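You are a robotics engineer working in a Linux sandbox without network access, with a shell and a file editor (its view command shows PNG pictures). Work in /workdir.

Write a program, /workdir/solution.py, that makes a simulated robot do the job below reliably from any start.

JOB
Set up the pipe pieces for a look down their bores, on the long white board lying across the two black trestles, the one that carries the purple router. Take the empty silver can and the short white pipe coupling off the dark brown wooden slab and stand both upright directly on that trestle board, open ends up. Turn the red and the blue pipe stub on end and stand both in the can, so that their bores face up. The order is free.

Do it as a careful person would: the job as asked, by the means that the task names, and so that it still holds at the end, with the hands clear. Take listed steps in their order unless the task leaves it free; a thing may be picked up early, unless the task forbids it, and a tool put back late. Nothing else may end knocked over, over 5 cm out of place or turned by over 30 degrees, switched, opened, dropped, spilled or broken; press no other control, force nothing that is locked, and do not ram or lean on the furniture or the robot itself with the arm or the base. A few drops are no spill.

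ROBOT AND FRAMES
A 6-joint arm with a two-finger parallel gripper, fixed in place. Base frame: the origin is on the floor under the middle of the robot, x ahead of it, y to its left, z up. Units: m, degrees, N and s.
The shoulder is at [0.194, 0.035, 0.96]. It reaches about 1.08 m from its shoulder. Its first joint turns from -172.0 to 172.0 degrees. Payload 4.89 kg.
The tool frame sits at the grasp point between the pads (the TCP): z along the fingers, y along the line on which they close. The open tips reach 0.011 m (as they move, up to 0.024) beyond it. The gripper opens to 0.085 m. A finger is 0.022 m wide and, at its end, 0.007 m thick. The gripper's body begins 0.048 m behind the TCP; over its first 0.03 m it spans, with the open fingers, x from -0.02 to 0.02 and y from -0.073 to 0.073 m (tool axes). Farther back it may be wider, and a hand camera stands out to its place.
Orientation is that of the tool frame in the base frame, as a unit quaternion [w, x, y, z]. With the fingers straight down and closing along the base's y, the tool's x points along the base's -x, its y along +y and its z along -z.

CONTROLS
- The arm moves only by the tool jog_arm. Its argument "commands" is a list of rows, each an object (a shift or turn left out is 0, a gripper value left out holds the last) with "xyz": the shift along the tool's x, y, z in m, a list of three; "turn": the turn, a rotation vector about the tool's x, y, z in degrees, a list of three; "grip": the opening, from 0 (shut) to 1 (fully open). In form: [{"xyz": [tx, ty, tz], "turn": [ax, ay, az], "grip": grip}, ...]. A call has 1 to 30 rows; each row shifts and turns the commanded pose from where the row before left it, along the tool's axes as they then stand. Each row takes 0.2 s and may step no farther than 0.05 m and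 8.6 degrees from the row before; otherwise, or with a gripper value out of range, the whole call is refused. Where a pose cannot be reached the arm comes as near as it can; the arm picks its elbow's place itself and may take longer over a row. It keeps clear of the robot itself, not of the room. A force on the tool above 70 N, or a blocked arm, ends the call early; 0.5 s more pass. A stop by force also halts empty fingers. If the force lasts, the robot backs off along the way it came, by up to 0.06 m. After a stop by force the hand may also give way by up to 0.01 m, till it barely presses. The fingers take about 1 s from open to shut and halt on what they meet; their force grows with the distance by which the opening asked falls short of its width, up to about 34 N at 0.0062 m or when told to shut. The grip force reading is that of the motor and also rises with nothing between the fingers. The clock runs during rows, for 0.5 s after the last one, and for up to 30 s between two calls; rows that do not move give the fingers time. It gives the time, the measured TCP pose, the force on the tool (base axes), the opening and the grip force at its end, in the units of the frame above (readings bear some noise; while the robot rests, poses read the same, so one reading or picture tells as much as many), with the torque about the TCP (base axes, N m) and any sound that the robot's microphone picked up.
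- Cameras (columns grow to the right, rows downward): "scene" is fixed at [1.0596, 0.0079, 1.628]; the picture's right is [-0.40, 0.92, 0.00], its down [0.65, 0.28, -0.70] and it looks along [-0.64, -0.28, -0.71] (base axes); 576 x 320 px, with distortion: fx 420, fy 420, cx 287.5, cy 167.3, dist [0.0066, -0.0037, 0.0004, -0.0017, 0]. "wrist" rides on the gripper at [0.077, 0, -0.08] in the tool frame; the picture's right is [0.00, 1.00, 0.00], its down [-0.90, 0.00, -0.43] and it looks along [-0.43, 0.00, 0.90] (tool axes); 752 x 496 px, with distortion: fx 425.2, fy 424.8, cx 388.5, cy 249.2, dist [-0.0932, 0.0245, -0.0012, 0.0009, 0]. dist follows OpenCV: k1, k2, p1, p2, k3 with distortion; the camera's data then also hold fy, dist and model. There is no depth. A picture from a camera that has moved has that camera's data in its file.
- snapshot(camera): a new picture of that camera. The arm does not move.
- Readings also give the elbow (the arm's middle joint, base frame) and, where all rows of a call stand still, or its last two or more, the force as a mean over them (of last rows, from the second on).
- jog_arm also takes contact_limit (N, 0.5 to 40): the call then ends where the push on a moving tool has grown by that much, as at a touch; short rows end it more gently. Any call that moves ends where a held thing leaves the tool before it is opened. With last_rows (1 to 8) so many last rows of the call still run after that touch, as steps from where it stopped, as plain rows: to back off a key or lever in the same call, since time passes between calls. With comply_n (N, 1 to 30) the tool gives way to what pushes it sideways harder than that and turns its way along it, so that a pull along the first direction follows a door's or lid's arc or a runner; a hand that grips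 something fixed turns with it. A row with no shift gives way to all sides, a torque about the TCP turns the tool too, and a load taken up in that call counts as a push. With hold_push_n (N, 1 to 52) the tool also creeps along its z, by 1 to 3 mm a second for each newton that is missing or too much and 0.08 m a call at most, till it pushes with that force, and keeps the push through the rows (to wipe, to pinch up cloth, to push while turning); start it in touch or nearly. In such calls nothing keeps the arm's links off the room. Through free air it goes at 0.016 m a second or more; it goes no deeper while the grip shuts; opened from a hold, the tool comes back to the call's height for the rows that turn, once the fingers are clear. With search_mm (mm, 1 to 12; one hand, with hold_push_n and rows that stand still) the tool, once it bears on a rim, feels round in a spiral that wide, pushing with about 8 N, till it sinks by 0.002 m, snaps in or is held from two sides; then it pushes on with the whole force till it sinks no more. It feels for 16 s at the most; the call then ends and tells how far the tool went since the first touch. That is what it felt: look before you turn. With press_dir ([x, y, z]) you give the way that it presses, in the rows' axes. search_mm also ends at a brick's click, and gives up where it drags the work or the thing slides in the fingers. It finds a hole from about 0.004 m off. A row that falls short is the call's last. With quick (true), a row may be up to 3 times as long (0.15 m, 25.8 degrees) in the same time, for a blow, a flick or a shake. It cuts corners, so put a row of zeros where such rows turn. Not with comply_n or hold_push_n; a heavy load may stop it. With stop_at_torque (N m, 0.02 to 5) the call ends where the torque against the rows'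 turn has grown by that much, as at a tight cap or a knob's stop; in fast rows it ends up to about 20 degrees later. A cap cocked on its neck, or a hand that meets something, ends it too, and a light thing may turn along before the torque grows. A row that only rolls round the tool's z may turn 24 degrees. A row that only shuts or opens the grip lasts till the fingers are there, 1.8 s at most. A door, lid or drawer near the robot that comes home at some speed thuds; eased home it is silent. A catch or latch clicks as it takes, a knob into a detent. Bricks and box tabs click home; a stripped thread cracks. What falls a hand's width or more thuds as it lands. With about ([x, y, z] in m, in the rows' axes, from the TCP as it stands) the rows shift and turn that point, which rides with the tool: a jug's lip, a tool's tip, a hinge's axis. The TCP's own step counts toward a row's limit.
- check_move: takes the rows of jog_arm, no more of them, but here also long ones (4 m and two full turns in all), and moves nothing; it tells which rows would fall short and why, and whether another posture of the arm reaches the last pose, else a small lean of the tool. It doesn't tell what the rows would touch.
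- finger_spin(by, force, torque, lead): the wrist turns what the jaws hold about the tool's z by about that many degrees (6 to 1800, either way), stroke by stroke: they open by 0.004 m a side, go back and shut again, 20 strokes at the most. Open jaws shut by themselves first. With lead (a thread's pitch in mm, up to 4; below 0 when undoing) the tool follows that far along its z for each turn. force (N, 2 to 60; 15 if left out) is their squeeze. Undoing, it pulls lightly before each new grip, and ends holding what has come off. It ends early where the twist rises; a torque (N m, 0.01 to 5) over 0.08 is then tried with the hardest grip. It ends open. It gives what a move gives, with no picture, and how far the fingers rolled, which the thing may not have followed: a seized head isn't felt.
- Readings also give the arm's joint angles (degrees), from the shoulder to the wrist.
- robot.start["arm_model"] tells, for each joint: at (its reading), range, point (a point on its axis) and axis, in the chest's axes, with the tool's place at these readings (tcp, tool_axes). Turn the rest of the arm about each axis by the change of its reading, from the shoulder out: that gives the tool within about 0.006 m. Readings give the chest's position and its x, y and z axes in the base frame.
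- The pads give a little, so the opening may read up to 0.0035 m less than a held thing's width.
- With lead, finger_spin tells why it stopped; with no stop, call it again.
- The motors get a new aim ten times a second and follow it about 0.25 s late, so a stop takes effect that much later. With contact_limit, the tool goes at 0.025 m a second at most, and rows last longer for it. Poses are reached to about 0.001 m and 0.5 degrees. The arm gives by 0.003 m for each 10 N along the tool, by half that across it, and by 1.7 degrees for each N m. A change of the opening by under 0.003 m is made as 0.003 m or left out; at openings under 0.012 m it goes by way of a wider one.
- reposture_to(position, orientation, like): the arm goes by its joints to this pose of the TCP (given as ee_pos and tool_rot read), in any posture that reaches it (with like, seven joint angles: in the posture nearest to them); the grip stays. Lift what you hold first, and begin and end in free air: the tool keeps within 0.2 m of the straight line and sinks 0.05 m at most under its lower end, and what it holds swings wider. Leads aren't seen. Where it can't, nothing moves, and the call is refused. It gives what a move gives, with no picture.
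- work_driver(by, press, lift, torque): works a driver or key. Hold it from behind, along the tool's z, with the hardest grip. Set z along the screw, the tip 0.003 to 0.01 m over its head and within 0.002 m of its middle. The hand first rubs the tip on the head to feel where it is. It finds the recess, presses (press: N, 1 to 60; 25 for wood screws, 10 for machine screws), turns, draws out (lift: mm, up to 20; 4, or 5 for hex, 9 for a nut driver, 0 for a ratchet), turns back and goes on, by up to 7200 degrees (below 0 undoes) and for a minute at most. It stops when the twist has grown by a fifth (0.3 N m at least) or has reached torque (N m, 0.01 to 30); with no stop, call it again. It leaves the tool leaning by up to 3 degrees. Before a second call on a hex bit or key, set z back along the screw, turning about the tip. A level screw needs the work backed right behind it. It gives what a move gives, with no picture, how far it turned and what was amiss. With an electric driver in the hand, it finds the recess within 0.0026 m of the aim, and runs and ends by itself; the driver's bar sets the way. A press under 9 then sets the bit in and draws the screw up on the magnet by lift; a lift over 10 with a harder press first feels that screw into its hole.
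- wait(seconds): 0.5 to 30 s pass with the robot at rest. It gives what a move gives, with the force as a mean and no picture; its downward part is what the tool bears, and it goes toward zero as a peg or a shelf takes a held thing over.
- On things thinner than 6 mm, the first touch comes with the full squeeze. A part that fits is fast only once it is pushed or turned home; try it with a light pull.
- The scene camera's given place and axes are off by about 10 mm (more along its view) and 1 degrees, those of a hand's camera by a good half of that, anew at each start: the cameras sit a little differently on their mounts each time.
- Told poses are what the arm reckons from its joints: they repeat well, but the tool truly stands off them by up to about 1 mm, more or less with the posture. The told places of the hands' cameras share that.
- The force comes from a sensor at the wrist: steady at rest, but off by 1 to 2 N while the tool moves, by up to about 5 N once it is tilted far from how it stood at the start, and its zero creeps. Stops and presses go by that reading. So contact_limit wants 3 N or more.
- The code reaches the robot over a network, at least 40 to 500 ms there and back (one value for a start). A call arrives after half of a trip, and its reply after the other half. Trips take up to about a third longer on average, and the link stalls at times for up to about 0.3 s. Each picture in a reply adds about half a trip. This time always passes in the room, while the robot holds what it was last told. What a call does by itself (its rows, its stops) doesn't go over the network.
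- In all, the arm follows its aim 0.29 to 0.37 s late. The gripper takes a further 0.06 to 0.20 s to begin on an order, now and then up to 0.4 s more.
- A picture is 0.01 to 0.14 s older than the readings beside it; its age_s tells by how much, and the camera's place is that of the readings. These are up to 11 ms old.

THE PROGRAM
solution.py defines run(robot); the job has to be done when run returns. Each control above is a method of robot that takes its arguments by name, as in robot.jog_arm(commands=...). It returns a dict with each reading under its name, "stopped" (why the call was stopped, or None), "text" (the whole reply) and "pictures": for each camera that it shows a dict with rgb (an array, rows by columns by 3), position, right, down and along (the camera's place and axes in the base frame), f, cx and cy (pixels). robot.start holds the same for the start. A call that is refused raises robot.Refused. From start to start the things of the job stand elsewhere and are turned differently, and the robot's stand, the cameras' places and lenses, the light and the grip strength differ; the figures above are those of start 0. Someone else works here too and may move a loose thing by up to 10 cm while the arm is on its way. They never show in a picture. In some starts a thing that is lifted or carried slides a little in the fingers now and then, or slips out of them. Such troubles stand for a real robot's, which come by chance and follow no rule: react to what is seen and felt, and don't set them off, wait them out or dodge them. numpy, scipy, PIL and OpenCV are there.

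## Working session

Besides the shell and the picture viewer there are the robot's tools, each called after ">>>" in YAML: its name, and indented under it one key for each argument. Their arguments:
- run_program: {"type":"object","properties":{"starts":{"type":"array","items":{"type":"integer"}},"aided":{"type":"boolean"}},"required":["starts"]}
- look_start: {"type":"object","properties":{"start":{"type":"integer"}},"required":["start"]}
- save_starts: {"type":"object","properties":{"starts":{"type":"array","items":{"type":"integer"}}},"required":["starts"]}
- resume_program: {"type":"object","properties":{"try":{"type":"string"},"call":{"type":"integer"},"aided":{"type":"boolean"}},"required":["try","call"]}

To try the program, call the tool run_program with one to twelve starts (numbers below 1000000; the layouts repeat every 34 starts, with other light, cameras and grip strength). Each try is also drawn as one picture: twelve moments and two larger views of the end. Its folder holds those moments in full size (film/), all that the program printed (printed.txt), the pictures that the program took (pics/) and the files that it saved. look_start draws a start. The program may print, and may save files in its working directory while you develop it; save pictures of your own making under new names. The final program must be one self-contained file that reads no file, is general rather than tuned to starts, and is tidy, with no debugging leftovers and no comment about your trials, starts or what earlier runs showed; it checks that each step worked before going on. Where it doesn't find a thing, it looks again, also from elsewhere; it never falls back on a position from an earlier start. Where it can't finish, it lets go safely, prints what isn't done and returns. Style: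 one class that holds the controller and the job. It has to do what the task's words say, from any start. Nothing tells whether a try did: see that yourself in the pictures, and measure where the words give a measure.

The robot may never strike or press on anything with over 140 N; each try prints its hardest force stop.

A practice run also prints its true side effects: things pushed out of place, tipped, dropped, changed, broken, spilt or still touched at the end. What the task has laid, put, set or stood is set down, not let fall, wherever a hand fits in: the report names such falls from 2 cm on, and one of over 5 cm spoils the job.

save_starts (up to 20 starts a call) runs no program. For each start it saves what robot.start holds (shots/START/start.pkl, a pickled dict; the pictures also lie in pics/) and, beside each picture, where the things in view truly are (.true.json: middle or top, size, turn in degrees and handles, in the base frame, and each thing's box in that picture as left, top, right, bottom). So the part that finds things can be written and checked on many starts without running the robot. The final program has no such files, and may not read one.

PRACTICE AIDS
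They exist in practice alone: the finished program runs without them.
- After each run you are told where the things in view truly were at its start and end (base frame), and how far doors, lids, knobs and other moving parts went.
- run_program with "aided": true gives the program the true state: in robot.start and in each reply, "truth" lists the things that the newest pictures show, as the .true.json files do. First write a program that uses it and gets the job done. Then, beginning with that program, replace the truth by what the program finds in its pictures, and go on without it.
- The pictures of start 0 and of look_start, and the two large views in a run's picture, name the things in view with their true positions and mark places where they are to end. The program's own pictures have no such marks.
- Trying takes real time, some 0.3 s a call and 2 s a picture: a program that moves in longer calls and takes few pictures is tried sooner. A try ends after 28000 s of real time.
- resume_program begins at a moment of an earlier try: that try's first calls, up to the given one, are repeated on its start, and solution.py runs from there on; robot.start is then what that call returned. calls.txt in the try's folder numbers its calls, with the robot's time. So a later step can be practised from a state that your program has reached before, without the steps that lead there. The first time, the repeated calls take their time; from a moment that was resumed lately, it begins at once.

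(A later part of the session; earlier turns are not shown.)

>>> run_program:
  starts: [726,727,728,729,730,731,732,733,734,735,736]

```text
start 726: the program ran to its end; ended at 222 s after 128 calls; force stops 0; side effects: none; picture: runs/020_start726/film.png
truly, at the start (base frame, m): stir stick can middle [0.295, -0.538, 0.899], turned 121.0 degrees; primed board middle [0.283, -0.665, 0.799], turned 52.0 degrees; drain coupling middle [0.381, -0.469, 0.861], turned -45.0 degrees; red pipe stub middle [0.519, -0.454, 0.818], turned -137.0 degrees; blue pipe stub middle [0.615, -0.071, 0.818], turned -138.0 degrees
truly, at the end (base frame, m): stir stick can middle [0.243, -0.715, 0.869], turned 120.0 degrees; primed board middle [0.283, -0.665, 0.799], turned 52.0 degrees; drain coupling middle [0.469, -0.345, 0.831], turned -44.0 degrees; red pipe stub middle [0.255, -0.736, 0.883], turned 155.0 degrees; blue pipe stub middle [0.241, -0.723, 0.88], turned 89.0 degrees; battery pack middle [0.043, -0.962, 1.021], turned -35.0 degrees; trim router middle [0.046, -0.964, 0.903], turned -35.0 degrees; walnut worktop sample middle [0.347, -0.488, 0.824], turned 52.0 degrees
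Done: can and coupling stand on the board, and both stubs stand in the can.

start 727: the program ran to its end; ended at 238 s after 150 calls; force stops 0; side effects: none; picture: runs/020_start727/film.png
truly, at the start (base frame, m): stir stick can middle [0.703, 0.355, 0.899], turned -180.0 degrees; primed board middle [0.63, 0.47, 0.799], turned -83.0 degrees; drain coupling middle [0.74, 0.242, 0.861], turned -53.0 degrees; red pipe stub middle [0.59, 0.11, 0.818], turned -140.0 degrees; blue pipe stub middle [0.811, -0.148, 0.818], turned -124.0 degrees
truly, at the end (base frame, m): stir stick can middle [0.629, 0.495, 0.869], turned 179.0 degrees; primed board middle [0.63, 0.47, 0.799], turned -83.0 degrees; drain coupling middle [0.744, 0.117, 0.831], turned -48.0 degrees; red pipe stub middle [0.642, 0.509, 0.883], turned -64.0 degrees; blue pipe stub middle [0.618, 0.486, 0.883], turned -64.0 degrees; walnut worktop sample middle [0.71, 0.3, 0.824], turned -83.0 degrees; battery pack middle [0.59, 0.85, 1.021], turned -170.0 degrees
truly, parts that move: trim router switch turns from 0 (shut) to 50 (open) degrees: -0 at the start, -0 to -0 on the way, -0 at the end
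red: it is not found
Done: can and coupling stand on the board, and both stubs stand in the can.

start 728: the program ran to its end; ended at 257 s after 150 calls; force stops 0; side effects: none; picture: runs/020_start728/film.png
truly, at the start (base frame, m): stir stick can middle [0.699, -0.205, 0.899], turned -103.0 degrees; primed board middle [0.63, -0.08, 0.799], turned -83.0 degrees; drain coupling middle [0.698, -0.326, 0.861], turned -68.0 degrees; red pipe stub middle [0.593, -0.682, 0.818], turned 53.0 degrees; blue pipe stub middle [0.791, -0.52, 0.818], turned -116.0 degrees; walnut worktop sample middle [0.71, -0.25, 0.824], turned -83.0 degrees
truly, at the end (base frame, m): stir stick can middle [0.626, -0.056, 0.869], turned -102.0 degrees; primed board middle [0.63, -0.08, 0.799], turned -83.0 degrees; drain coupling middle [0.579, -0.253, 0.831], turned -68.0 degrees; red pipe stub middle [0.642, -0.057, 0.883], turned 30.0 degrees; blue pipe stub middle [0.611, -0.055, 0.883], turned 30.0 degrees; battery pack middle [0.59, 0.3, 1.021], turned -170.0 degrees; walnut worktop sample middle [0.71, -0.25, 0.824], turned -83.0 degrees
truly, parts that move: trim router switch turns from 0 (shut) to 50 (open) degrees: -0 at the start, -0 to -0 on the way, -0 at the end
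Done: can and coupling stand on the board, and both stubs stand in the can.

start 729: the program ran to its end; ended at 192 s after 126 calls; force stops 0; side effects: none; picture: runs/020_start729/film.png
truly, at the start (base frame, m): stir stick can middle [0.678, -0.123, 0.899], turned -170.0 degrees; primed board middle [0.58, 0.02, 0.799], turned -83.0 degrees; drain coupling middle [0.654, -0.225, 0.861], turned 11.0 degrees; red pipe stub middle [0.576, -0.409, 0.818], turned 95.0 degrees; blue pipe stub middle [0.75, -0.51, 0.818], turned 45.0 degrees
truly, at the end (base frame, m): stir stick can middle [0.576, 0.043, 0.869], turned -170.0 degrees; primed board middle [0.58, 0.02, 0.799], turned -83.0 degrees; drain coupling middle [0.692, -0.336, 0.831], turned 11.0 degrees; red pipe stub middle [0.595, 0.045, 0.883], turned 101.0 degrees; blue pipe stub middle [0.579, 0.054, 0.881], turned -152.0 degrees; battery pack middle [0.54, 0.4, 1.021], turned -170.0 degrees; walnut worktop sample middle [0.66, -0.15, 0.824], turned -83.0 degrees
truly, parts that move: trim router switch turns from 0 (shut) to 50 (open) degrees: -0 at the start, -0 to -0 on the way, -0 at the end
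Done: can and coupling stand on the board, and both stubs stand in the can.

start 730: the program ran to its end; ended at 276 s after 150 calls; force stops 0; side effects: none; picture: runs/020_start730/film.png
truly, at the start (base frame, m): stir stick can middle [0.703, -0.195, 0.899], turned -180.0 degrees; primed board middle [0.63, -0.08, 0.799], turned -83.0 degrees; drain coupling middle [0.717, -0.31, 0.861], turned -180.0 degrees; red pipe stub middle [0.595, -0.43, 0.818], turned 145.0 degrees; blue pipe stub middle [0.648, -0.564, 0.818], turned -31.0 degrees; walnut worktop sample middle [0.71, -0.25, 0.824], turned -83.0 degrees
truly, at the end (base frame, m): stir stick can middle [0.625, -0.058, 0.869], turned 179.0 degrees; primed board middle [0.63, -0.08, 0.799], turned -83.0 degrees; drain coupling middle [0.58, -0.264, 0.831], turned 179.0 degrees; red pipe stub middle [0.642, -0.059, 0.883], turned -58.0 degrees; blue pipe stub middle [0.607, -0.057, 0.883], turned -58.0 degrees; battery pack middle [0.59, 0.3, 1.021], turned -170.0 degrees; walnut worktop sample middle [0.71, -0.25, 0.824], turned -83.0 degrees
truly, parts that move: trim router switch turns from 0 (shut) to 50 (open) degrees: -0 at the start, -0 to -0 on the way, -0 at the end
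Done: can and coupling stand on the board, and both stubs stand in the can.

start 731: the program ran to its end; ended at 305 s after 170 calls; force stops 0; side effects: none; picture: runs/020_start731/film.png
truly, at the start (base frame, m): stir stick can middle [0.753, -0.095, 0.899], turned 180.0 degrees; primed board middle [0.68, 0.02, 0.799], turned -83.0 degrees; drain coupling middle [0.745, -0.181, 0.861], turned -170.0 degrees; red pipe stub middle [0.624, -0.373, 0.818], turned 52.0 degrees; blue pipe stub middle [0.634, -0.521, 0.818], turned 121.0 degrees; battery pack middle [0.64, 0.4, 1.021], turned -170.0 degrees; trim router middle [0.636, 0.399, 0.903], turned -170.0 degrees; trim router switch middle [0.632, 0.444, 0.919], turned to -0.0 degrees (shut 0.0, open 50.0)
truly, at the end (base frame, m): stir stick can middle [0.671, 0.042, 0.869], turned 177.0 degrees; primed board middle [0.68, 0.02, 0.799], turned -83.0 degrees; drain coupling middle [0.626, -0.147, 0.831], turned -172.0 degrees; red pipe stub middle [0.686, 0.042, 0.883], turned -62.0 degrees; blue pipe stub middle [0.657, 0.041, 0.883], turned -62.0 degrees; walnut worktop sample middle [0.76, -0.15, 0.824], turned -83.0 degrees; battery pack middle [0.64, 0.4, 1.021], turned -170.0 degrees
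truly, parts that move: trim router switch turns from 0 (shut) to 50 (open) degrees: -0 at the start, -0 to -0 on the way, -0 at the end
Done: can and coupling stand on the board, and both stubs stand in the can.

start 732: the program ran to its end; ended at 244 s after 146 calls; force stops 0; side effects: none; picture: runs/020_start732/film.png
truly, at the start (base frame, m): stir stick can middle [0.753, -0.095, 0.899], turned 180.0 degrees; primed board middle [0.68, 0.02, 0.799], turned -83.0 degrees; drain coupling middle [0.737, -0.207, 0.861], turned -160.0 degrees; red pipe stub middle [0.655, -0.351, 0.818], turned -159.0 degrees; blue pipe stub middle [0.7, -0.497, 0.818], turned 162.0 degrees
truly, at the end (base frame, m): stir stick can middle [0.679, 0.046, 0.869], turned 179.0 degrees; primed board middle [0.68, 0.02, 0.799], turned -83.0 degrees; drain coupling middle [0.634, -0.172, 0.831], turned -160.0 degrees; red pipe stub middle [0.7, 0.046, 0.883], turned -63.0 degrees; blue pipe stub middle [0.662, 0.043, 0.883], turned -63.0 degrees; battery pack middle [0.64, 0.4, 1.021], turned -170.0 degrees; walnut worktop sample middle [0.76, -0.15, 0.824], turned -83.0 degrees
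truly, parts that move: trim router switch turns from 0 (shut) to 50 (open) degrees: -0 at the start, -0 to -0 on the way, -0 at the end
Done: can and coupling stand on the board, and both stubs stand in the can.

start 733: the program ran to its end; ended at 234 s after 151 calls; force stops 0; side effects: none; picture: runs/020_start733/film.png
truly, at the start (base frame, m): stir stick can middle [0.712, -0.136, 0.899], turned 158.0 degrees; primed board middle [0.63, -0.03, 0.799], turned -83.0 degrees; drain coupling middle [0.749, -0.267, 0.861], turned 16.0 degrees; red pipe stub middle [0.586, -0.284, 0.818], turned 78.0 degrees; blue pipe stub middle [0.801, -0.485, 0.818], turned 91.0 degrees
truly, at the end (base frame, m): stir stick can middle [0.627, -0.008, 0.869], turned 159.0 degrees; primed board middle [0.63, -0.03, 0.799], turned -83.0 degrees; drain coupling middle [0.57, -0.125, 0.831], turned 17.0 degrees; red pipe stub middle [0.63, 0.007, 0.882], turned -50.0 degrees; blue pipe stub middle [0.635, -0.014, 0.88], turned 167.0 degrees; battery pack middle [0.59, 0.35, 1.021], turned -170.0 degrees; walnut worktop sample middle [0.71, -0.2, 0.824], turned -83.0 degrees
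truly, parts that move: trim router switch turns from 0 (shut) to 50 (open) degrees: -0 at the start, -0 to -0 on the way, -0 at the end
Done: can and coupling stand on the board, and both stubs stand in the can.

start 734: the program ran to its end; ended at 219 s after 130 calls; force stops 0; side effects: none; picture: runs/020_start734/film.png
truly, at the start (base frame, m): stir stick can middle [0.716, -0.108, 0.899], turned -15.0 degrees; primed board middle [0.63, 0.02, 0.799], turned -83.0 degrees; drain coupling middle [0.694, -0.217, 0.861], turned -37.0 degrees; red pipe stub middle [0.579, -0.573, 0.818], turned -106.0 degrees; blue pipe stub middle [0.625, -0.366, 0.818], turned -68.0 degrees; battery pack middle [0.59, 0.4, 1.021], turned -170.0 degrees; trim router middle [0.586, 0.399, 0.903], turned -170.0 degrees; trim router switch middle [0.582, 0.445, 0.919], turned to -0.0 degrees (shut 0.0, open 50.0)
truly, at the end (base frame, m): stir stick can middle [0.627, 0.045, 0.869], turned -14.0 degrees; primed board middle [0.63, 0.02, 0.799], turned -83.0 degrees; drain coupling middle [0.575, -0.103, 0.831], turned -33.0 degrees; red pipe stub middle [0.645, 0.045, 0.883], turned 178.0 degrees; blue pipe stub middle [0.614, 0.044, 0.883], turned 136.0 degrees; battery pack middle [0.59, 0.4, 1.021], turned -170.0 degrees; walnut worktop sample middle [0.71, -0.15, 0.824], turned -83.0 degrees
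truly, parts that move: trim router switch turns from 0 (shut) to 50 (open) degrees: -0 at the start, -0 to -0 on the way, -0 at the end
Done: can and coupling stand on the board, and both stubs stand in the can.

start 735: the program ran to its end; ended at 233 s after 128 calls; force stops 0; side effects: none; picture: runs/020_start735/film.png
truly, at the start (base frame, m): stir stick can middle [0.69, -0.078, 0.899], turned -177.0 degrees; primed board middle [0.63, 0.02, 0.799], turned -83.0 degrees; drain coupling middle [0.704, -0.206, 0.861], turned -6.0 degrees; red pipe stub middle [0.592, -0.337, 0.818], turned 135.0 degrees; blue pipe stub middle [0.79, -0.377, 0.818], turned -70.0 degrees
truly, at the end (base frame, m): stir stick can middle [0.627, 0.034, 0.869], turned -177.0 degrees; primed board middle [0.63, 0.02, 0.799], turned -83.0 degrees; drain coupling middle [0.582, -0.173, 0.831], turned -5.0 degrees; red pipe stub middle [0.644, 0.035, 0.883], turned -54.0 degrees; blue pipe stub middle [0.61, 0.033, 0.883], turned -54.0 degrees; walnut worktop sample middle [0.71, -0.15, 0.824], turned -83.0 degrees; battery pack middle [0.59, 0.4, 1.021], turned -170.0 degrees
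truly, parts that move: trim router switch turns from 0 (shut) to 50 (open) degrees: -0 at the start, -0 to -0 on the way, -0 at the end
Done: can and coupling stand on the board, and both stubs stand in the can.

start 736: the program ran to its end; ended at 320 s after 177 calls; force stops 0; side effects: none; picture: runs/020_start736/film.png
truly, at the start (base frame, m): stir stick can middle [0.747, -0.123, 0.899], turned 61.0 degrees; primed board middle [0.68, 0.02, 0.799], turned -83.0 degrees; drain coupling middle [0.761, -0.226, 0.861], turned 84.0 degrees; red pipe stub middle [0.787, -0.382, 0.818], turned 100.0 degrees; blue pipe stub middle [0.648, -0.495, 0.818], turned 81.0 degrees; walnut worktop sample middle [0.76, -0.15, 0.824], turned -83.0 degrees
truly, at the end (base frame, m): stir stick can middle [0.677, 0.046, 0.869], turned 61.0 degrees; primed board middle [0.68, 0.02, 0.799], turned -83.0 degrees; drain coupling middle [0.644, -0.241, 0.831], turned 84.0 degrees; red pipe stub middle [0.697, 0.046, 0.883], turned -161.0 degrees; blue pipe stub middle [0.659, 0.044, 0.883], turned -161.0 degrees; battery pack middle [0.64, 0.4, 1.021], turned -170.0 degrees; walnut worktop sample middle [0.76, -0.15, 0.824], turned -83.0 degrees
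truly, parts that move: trim router switch turns from 0 (shut) to 50 (open) degrees: -0 at the start, -0 to -0 on the way, -0 at the end
Done: can and coupling stand on the board, and both stubs stand in the can.
```

```bash
cd /workdir/runs/020_start727; ls pics/*.png | tr '\n' ' '; grep -n "wait" calls.txt; python - <<'E'
import cv2,glob,numpy as np
fs=sorted(glob.glob('pics/*_wrist.png'))
ims=[]
for f in fs[1:25]:
    im=cv2.resize(cv2.imread(f),None,fx=.42,fy=.42,interpolation=cv2.INTER_AREA); cv2.putText(im,f[5:8],(4,18),0,.6,(0,255,255),2); ims.append(im)
while len(ims)%5: ims.append(0*ims[0])
cv2.imwrite('/workdir/dev/v.png',np.vstack([np.hstack(ims[i:i+5]) for i in range(0,len(ims),5)]))
E
```

```text
pics/000_scene.png pics/000_wrist.png pics/005_wrist.png pics/009_wrist.png pics/012_wrist.png pics/016_wrist.png pics/020_wrist.png pics/025_wrist.png pics/040_wrist.png pics/044_wrist.png pics/048_wrist.png pics/063_wrist.png pics/066_wrist.png pics/070_wrist.png pics/073_wrist.png pics/077_wrist.png pics/082_wrist.png pics/085_wrist.png pics/089_wrist.png pics/092_wrist.png pics/096_wrist.png pics/101_wrist.png pics/111_wrist.png pics/115_wrist.png pics/119_wrist.png pics/130_wrist.png pics/133_wrist.png pics/138_wrist.png pics/148_wrist.png pics/152_wrist.png pics/155_wrist.png pics/167_wrist.png pics/170_wrist.png pics/173_wrist.png pics/176_wrist.png pics/180_wrist.png 63:63 97.7 s wait
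```

View /workdir/dev/v.png

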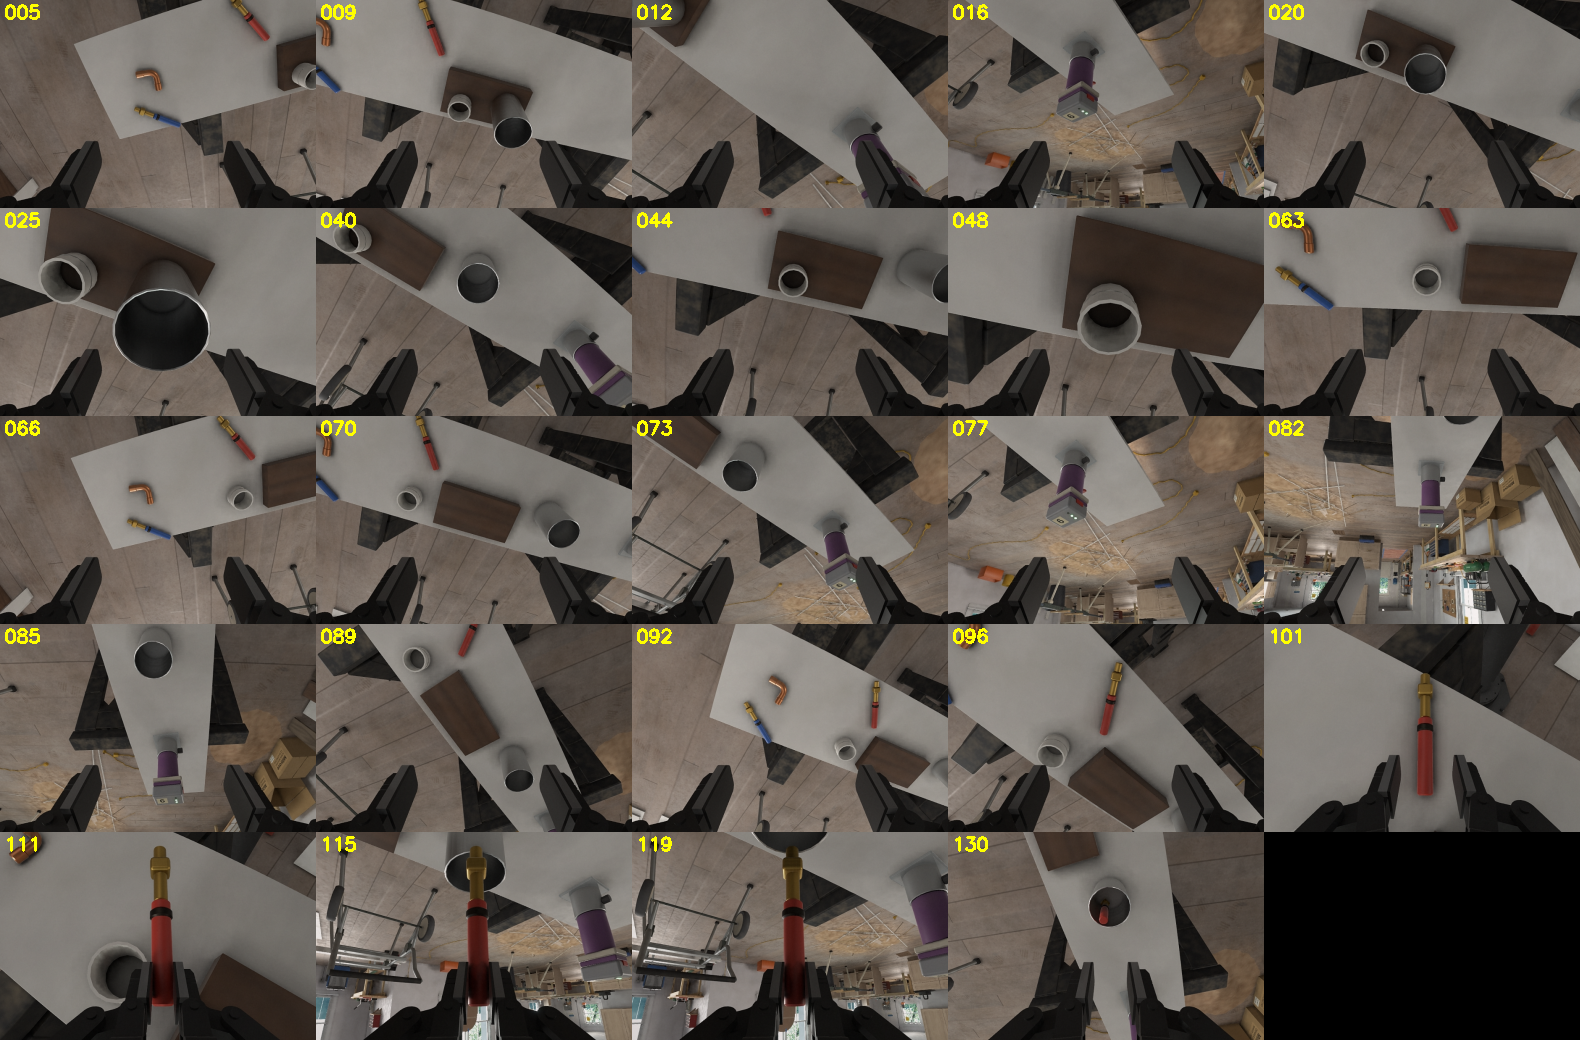

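>>> run_program:
  starts: [737,738,739,740,741,742,743,744,745,746,747]

```text
start 737: the program ran to its end; ended at 218 s after 136 calls; force stops 0; side effects: none; picture: runs/021_start737/film.png
truly, at the start (base frame, m): stir stick can middle [0.667, -0.09, 0.899], turned 60.0 degrees; primed board middle [0.58, 0.02, 0.799], turned -83.0 degrees; drain coupling middle [0.644, -0.22, 0.861], turned -137.0 degrees; red pipe stub middle [0.63, -0.389, 0.818], turned -122.0 degrees; blue pipe stub middle [0.659, -0.521, 0.818], turned -2.0 degrees
truly, at the end (base frame, m): stir stick can middle [0.573, 0.041, 0.869], turned 63.0 degrees; primed board middle [0.58, 0.02, 0.799], turned -83.0 degrees; drain coupling middle [0.571, -0.252, 0.831], turned -137.0 degrees; red pipe stub middle [0.593, 0.043, 0.883], turned -156.0 degrees; blue pipe stub middle [0.557, 0.041, 0.883], turned -156.0 degrees; walnut worktop sample middle [0.66, -0.15, 0.824], turned -83.0 degrees; battery pack middle [0.54, 0.4, 1.021], turned -170.0 degrees
truly, parts that move: trim router switch turns from 0 (shut) to 50 (open) degrees: -0 at the start, -0 to -0 on the way, -0 at the end
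Done: can and coupling stand on the board, and both stubs stand in the can.

start 738: the program ran to its end; ended at 218 s after 128 calls; force stops 0; side effects: none; picture: runs/021_start738/film.png
truly, at the start (base frame, m): stir stick can middle [0.64, -0.107, 0.899], turned 92.0 degrees; primed board middle [0.58, 0.02, 0.799], turned -83.0 degrees; drain coupling middle [0.675, -0.23, 0.861], turned 71.0 degrees; red pipe stub middle [0.655, -0.34, 0.818], turned 14.0 degrees; blue pipe stub middle [0.53, -0.494, 0.818], turned -88.0 degrees
truly, at the end (base frame, m): stir stick can middle [0.579, 0.042, 0.869], turned 93.0 degrees; primed board middle [0.58, 0.02, 0.799], turned -83.0 degrees; drain coupling middle [0.539, -0.223, 0.831], turned 72.0 degrees; red pipe stub middle [0.597, 0.044, 0.883], turned -133.0 degrees; blue pipe stub middle [0.561, 0.041, 0.883], turned -133.0 degrees; walnut worktop sample middle [0.66, -0.15, 0.824], turned -83.0 degrees; battery pack middle [0.54, 0.4, 1.021], turned -170.0 degrees
truly, parts that move: trim router switch turns from 0 (shut) to 50 (open) degrees: -0 at the start, -0 to -0 on the way, -0 at the end
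Done: can and coupling stand on the board, and both stubs stand in the can.

start 739: the program ran to its end; ended at 234 s after 127 calls; force stops 0; side effects: none; picture: runs/021_start739/film.png
truly, at the start (base frame, m): stir stick can middle [0.774, -0.148, 0.899], turned 103.0 degrees; primed board middle [0.68, -0.03, 0.799], turned -83.0 degrees; drain coupling middle [0.758, -0.267, 0.861], turned 29.0 degrees; red pipe stub middle [0.652, -0.585, 0.818], turned -95.0 degrees; blue pipe stub middle [0.838, -0.513, 0.818], turned -100.0 degrees
truly, at the end (base frame, m): stir stick can middle [0.676, -0.007, 0.869], turned 102.0 degrees; primed board middle [0.68, -0.03, 0.799], turned -83.0 degrees; drain coupling middle [0.639, -0.283, 0.831], turned 29.0 degrees; red pipe stub middle [0.694, -0.007, 0.883], turned 176.0 degrees; blue pipe stub middle [0.661, -0.006, 0.883], turned -128.0 degrees; battery pack middle [0.64, 0.35, 1.021], turned -170.0 degrees; walnut worktop sample middle [0.76, -0.2, 0.824], turned -83.0 degrees
truly, parts that move: trim router switch turns from 0 (shut) to 50 (open) degrees: -0 at the start, -0 to -0 on the way, -0 at the end
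Done: can and coupling stand on the board, and both stubs stand in the can.

start 740: the program ran to its end; ended at 330 s after 163 calls; force stops 0; side effects: none; picture: runs/021_start740/film.png
truly, at the start (base frame, m): stir stick can middle [0.698, -0.141, 0.899], turned -114.0 degrees; primed board middle [0.63, -0.03, 0.799], turned -83.0 degrees; drain coupling middle [0.734, -0.282, 0.861], turned -171.0 degrees; red pipe stub middle [0.625, -0.637, 0.818], turned 84.0 degrees; blue pipe stub middle [0.769, -0.51, 0.818], turned 144.0 degrees; battery pack middle [0.59, 0.35, 1.021], turned -170.0 degrees; trim router middle [0.586, 0.349, 0.903], turned -170.0 degrees
truly, at the end (base frame, m): stir stick can middle [0.637, -0.016, 0.869], turned -121.0 degrees; primed board middle [0.63, -0.03, 0.799], turned -83.0 degrees; drain coupling middle [0.599, -0.35, 0.831], turned -172.0 degrees; red pipe stub middle [0.655, -0.017, 0.883], turned 8.0 degrees; blue pipe stub middle [0.622, -0.015, 0.883], turned 7.0 degrees; walnut worktop sample middle [0.71, -0.2, 0.824], turned -83.0 degrees; battery pack middle [0.59, 0.35, 1.021], turned -170.0 degrees
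truly, parts that move: trim router switch turns from 0 (shut) to 50 (open) degrees: -0 at the start, -0 to -0 on the way, -0 at the end
Done: can and coupling stand on the board, and both stubs stand in the can.

start 741: the program ran to its end; ended at 251 s after 145 calls; force stops 0; side effects: none; picture: runs/021_start741/film.png
truly, at the start (base frame, m): stir stick can middle [0.692, -0.079, 0.899], turned -92.0 degrees; primed board middle [0.63, 0.02, 0.799], turned -83.0 degrees; drain coupling middle [0.723, -0.192, 0.861], turned 28.0 degrees; red pipe stub middle [0.746, -0.48, 0.818], turned 90.0 degrees; blue pipe stub middle [0.583, -0.524, 0.818], turned -105.0 degrees
truly, at the end (base frame, m): stir stick can middle [0.627, 0.035, 0.869], turned -92.0 degrees; primed board middle [0.63, 0.02, 0.799], turned -83.0 degrees; drain coupling middle [0.592, -0.251, 0.831], turned 28.0 degrees; red pipe stub middle [0.643, 0.037, 0.883], turned 41.0 degrees; blue pipe stub middle [0.613, 0.035, 0.883], turned -170.0 degrees; walnut worktop sample middle [0.71, -0.15, 0.824], turned -83.0 degrees; battery pack middle [0.59, 0.4, 1.021], turned -170.0 degrees
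truly, parts that move: trim router switch turns from 0 (shut) to 50 (open) degrees: -0 at the start, -0 to -0 on the way, -0 at the end
Done: can and coupling stand on the board, and both stubs stand in the can.

start 742: the program ran to its end; ended at 244 s after 130 calls; force stops 0; side effects: none; picture: runs/021_start742/film.png
truly, at the start (base frame, m): stir stick can middle [0.772, -0.123, 0.899], turned -86.0 degrees; primed board middle [0.68, -0.03, 0.799], turned -83.0 degrees; drain coupling middle [0.779, -0.23, 0.861], turned -48.0 degrees; red pipe stub middle [0.65, -0.431, 0.818], turned 7.0 degrees; blue pipe stub middle [0.683, -0.537, 0.818], turned -122.0 degrees
truly, at the end (base frame, m): stir stick can middle [0.691, -0.009, 0.869], turned -86.0 degrees; primed board middle [0.68, -0.03, 0.799], turned -83.0 degrees; red pipe stub middle [0.71, -0.011, 0.883], turned 57.0 degrees; blue pipe stub middle [0.676, -0.01, 0.883], turned 56.0 degrees; walnut worktop sample middle [0.76, -0.2, 0.824], turned -83.0 degrees; battery pack middle [0.64, 0.35, 1.021], turned -170.0 degrees
truly, parts that move: trim router switch turns from 0 (shut) to 50 (open) degrees: -0 at the start, -0 to -0 on the way, -0 at the end
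Done: can and coupling stand on the board, and both stubs stand in the can.

start 743: the program ran to its end; ended at 251 s after 147 calls; force stops 0; side effects: none; picture: runs/021_start743/film.png
truly, at the start (base frame, m): stir stick can middle [0.693, -0.185, 0.899], turned -123.0 degrees; primed board middle [0.63, -0.08, 0.799], turned -83.0 degrees; drain coupling middle [0.714, -0.33, 0.861], turned 9.0 degrees; red pipe stub middle [0.59, -0.443, 0.818], turned -100.0 degrees; blue pipe stub middle [0.776, -0.494, 0.818], turned -45.0 degrees
truly, at the end (base frame, m): stir stick can middle [0.624, -0.056, 0.869], turned -124.0 degrees; primed board middle [0.63, -0.08, 0.799], turned -83.0 degrees; drain coupling middle [0.571, -0.184, 0.831], turned 9.0 degrees; red pipe stub middle [0.642, -0.058, 0.883], turned 4.0 degrees; blue pipe stub middle [0.606, -0.054, 0.883], turned 4.0 degrees; battery pack middle [0.59, 0.3, 1.021], turned -170.0 degrees; walnut worktop sample middle [0.71, -0.25, 0.824], turned -83.0 degrees
truly, parts that move: trim router switch turns from 0 (shut) to 50 (open) degrees: -0 at the start, -0 to -0 on the way, -0 at the end
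Done: can and coupling stand on the board, and both stubs stand in the can.

start 744: the program ran to its end; ended at 313 s after 163 calls; force stops 0; side effects: none; picture: runs/021_start744/film.png
truly, at the start (base frame, m): stir stick can middle [0.713, -0.189, 0.899], turned 20.0 degrees; primed board middle [0.63, -0.08, 0.799], turned -83.0 degrees; drain coupling middle [0.744, -0.322, 0.861], turned 96.0 degrees; red pipe stub middle [0.7, -0.485, 0.818], turned -178.0 degrees; blue pipe stub middle [0.643, -0.556, 0.818], turned -177.0 degrees
truly, at the end (base frame, m): stir stick can middle [0.628, -0.056, 0.869], turned 20.0 degrees; primed board middle [0.63, -0.08, 0.799], turned -83.0 degrees; drain coupling middle [0.592, -0.342, 0.831], turned 92.0 degrees; red pipe stub middle [0.648, -0.059, 0.883], turned 167.0 degrees; blue pipe stub middle [0.615, -0.054, 0.883], turned -172.0 degrees; battery pack middle [0.59, 0.3, 1.021], turned -170.0 degrees; walnut worktop sample middle [0.71, -0.25, 0.824], turned -83.0 degrees
truly, parts that move: trim router switch turns from 0 (shut) to 50 (open) degrees: -0 at the start, -0 to -0 on the way, -0 at the end
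Done: can and coupling stand on the board, and both stubs stand in the can.

start 745: the program ran to its end; ended at 247 s after 160 calls; force stops 0; side effects: none; picture: runs/021_start745/film.png
truly, at the start (base frame, m): stir stick can middle [0.666, -0.075, 0.899], turned -100.0 degrees; primed board middle [0.58, 0.02, 0.799], turned -83.0 degrees; drain coupling middle [0.648, -0.209, 0.861], turned 67.0 degrees; red pipe stub middle [0.622, -0.404, 0.818], turned 173.0 degrees; blue pipe stub middle [0.656, -0.494, 0.818], turned -158.0 degrees; walnut worktop sample middle [0.66, -0.15, 0.824], turned -83.0 degrees
truly, at the end (base frame, m): stir stick can middle [0.576, 0.035, 0.869], turned -100.0 degrees; primed board middle [0.58, 0.02, 0.799], turned -83.0 degrees; drain coupling middle [0.539, -0.222, 0.831], turned 67.0 degrees; red pipe stub middle [0.595, 0.037, 0.883], turned 32.0 degrees; blue pipe stub middle [0.562, 0.035, 0.883], turned 32.0 degrees; walnut worktop sample middle [0.66, -0.15, 0.824], turned -83.0 degrees; battery pack middle [0.54, 0.4, 1.021], turned -170.0 degrees
truly, parts that move: trim router switch turns from 0 (shut) to 50 (open) degrees: -0 at the start, -0 to -0 on the way, -0 at the end
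Done: can and coupling stand on the board, and both stubs stand in the can.

start 746: the program ran to its end; ended at 238 s after 145 calls; force stops 0; side effects: none; picture: runs/021_start746/film.png
truly, at the start (base frame, m): stir stick can middle [0.719, -0.086, 0.899], turned -107.0 degrees; primed board middle [0.63, 0.02, 0.799], turned -83.0 degrees; drain coupling middle [0.729, -0.219, 0.861], turned -159.0 degrees; red pipe stub middle [0.719, -0.341, 0.818], turned -45.0 degrees; blue pipe stub middle [0.69, -0.48, 0.818], turned 56.0 degrees
truly, at the end (base frame, m): stir stick can middle [0.626, 0.045, 0.869], turned -108.0 degrees; primed board middle [0.63, 0.02, 0.799], turned -83.0 degrees; drain coupling middle [0.578, -0.133, 0.831], turned -159.0 degrees; red pipe stub middle [0.645, 0.046, 0.883], turned 22.0 degrees; blue pipe stub middle [0.609, 0.044, 0.883], turned 22.0 degrees; battery pack middle [0.59, 0.4, 1.021], turned -170.0 degrees; walnut worktop sample middle [0.71, -0.15, 0.824], turned -83.0 degrees
truly, parts that move: trim router switch turns from 0 (shut) to 50 (open) degrees: -0 at the start, -0 to -0 on the way, -0 at the end
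Done: can and coupling stand on the board, and both stubs stand in the can.

start 747: the program ran to its end; ended at 312 s after 162 calls; force stops 0; side effects: none; picture: runs/021_start747/film.png
truly, at the start (base frame, m): stir stick can middle [0.753, -0.145, 0.899], turned -180.0 degrees; primed board middle [0.68, -0.03, 0.799], turned -83.0 degrees; drain coupling middle [0.787, -0.246, 0.861], turned 112.0 degrees; red pipe stub middle [0.772, -0.566, 0.818], turned 171.0 degrees; blue pipe stub middle [0.767, -0.445, 0.818], turned -177.0 degrees; battery pack middle [0.64, 0.35, 1.021], turned -170.0 degrees
truly, at the end (base frame, m): stir stick can middle [0.677, -0.006, 0.869], turned 180.0 degrees; primed board middle [0.68, -0.03, 0.799], turned -83.0 degrees; drain coupling middle [0.637, -0.263, 0.831], turned 112.0 degrees; red pipe stub middle [0.695, -0.006, 0.883], turned -56.0 degrees; blue pipe stub middle [0.658, -0.006, 0.883], turned -57.0 degrees; battery pack middle [0.64, 0.35, 1.021], turned -170.0 degrees; walnut worktop sample middle [0.76, -0.2, 0.824], turned -83.0 degrees
truly, parts that move: trim router switch turns from 0 (shut) to 50 (open) degrees: -0 at the start, -0 to -0 on the way, -0 at the end
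Done: can and coupling stand on the board, and both stubs stand in the can.
```

```bash
cd /workdir/runs/021_start742; python - <<'E'
import cv2,glob,numpy as np
fs=sorted(glob.glob('pics/*_wrist.png'))[-5:]
ims=[cv2.resize(cv2.imread(f),(526,347),interpolation=cv2.INTER_AREA) for f in fs]
film=sorted(glob.glob('film/*')); print(film)
ims.append(cv2.resize(cv2.imread(film[-1]),(526,347)))
cv2.imwrite('/workdir/dev/v.png',np.vstack([np.hstack(ims[i:i+3]) for i in (0,3)]))
E
cd /workdir; cmp dev/main.py solution.py && cmp solution.py runs/021_start742/solution.py && echo same; grep -n "open(\|pickle\|truth\|import " solution.py; cat runs/019*/printed.txt runs/020*/printed.txt runs/021*/printed.txt | sort | uniq -c
```

```text
['film/00_0s.png', 'film/01_24s.png', 'film/02_34s.png', 'film/03_52s.png', 'film/04_70s.png', 'film/05_89s.png', 'film/06_101s.png', 'film/07_123s.png', 'film/08_150s.png', 'film/09_183s.png', 'film/10_213s.png', 'film/11_244s.png']
same
2:from itertools import islice, product
3:from types import SimpleNamespace
5:import cv2
6:import numpy as np
7:from scipy.ndimage import gaussian_filter1d, map_coordinates
8:from scipy.optimize import least_squares
9:from scipy.spatial.transform import Rotation
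     34 Done: can and coupling stand on the board, and both stubs stand in the can.
      1 red: it is not found
```

View /workdir/dev/v.png

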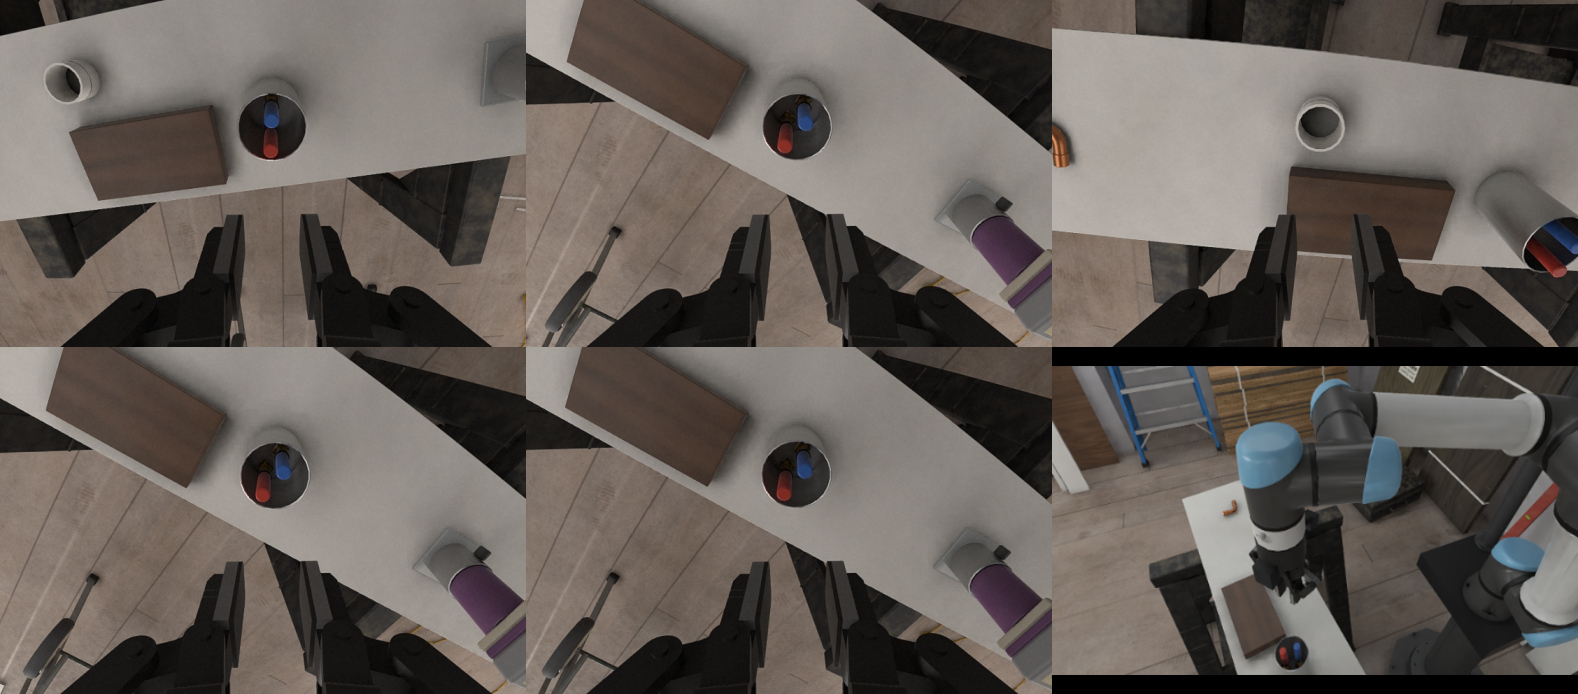

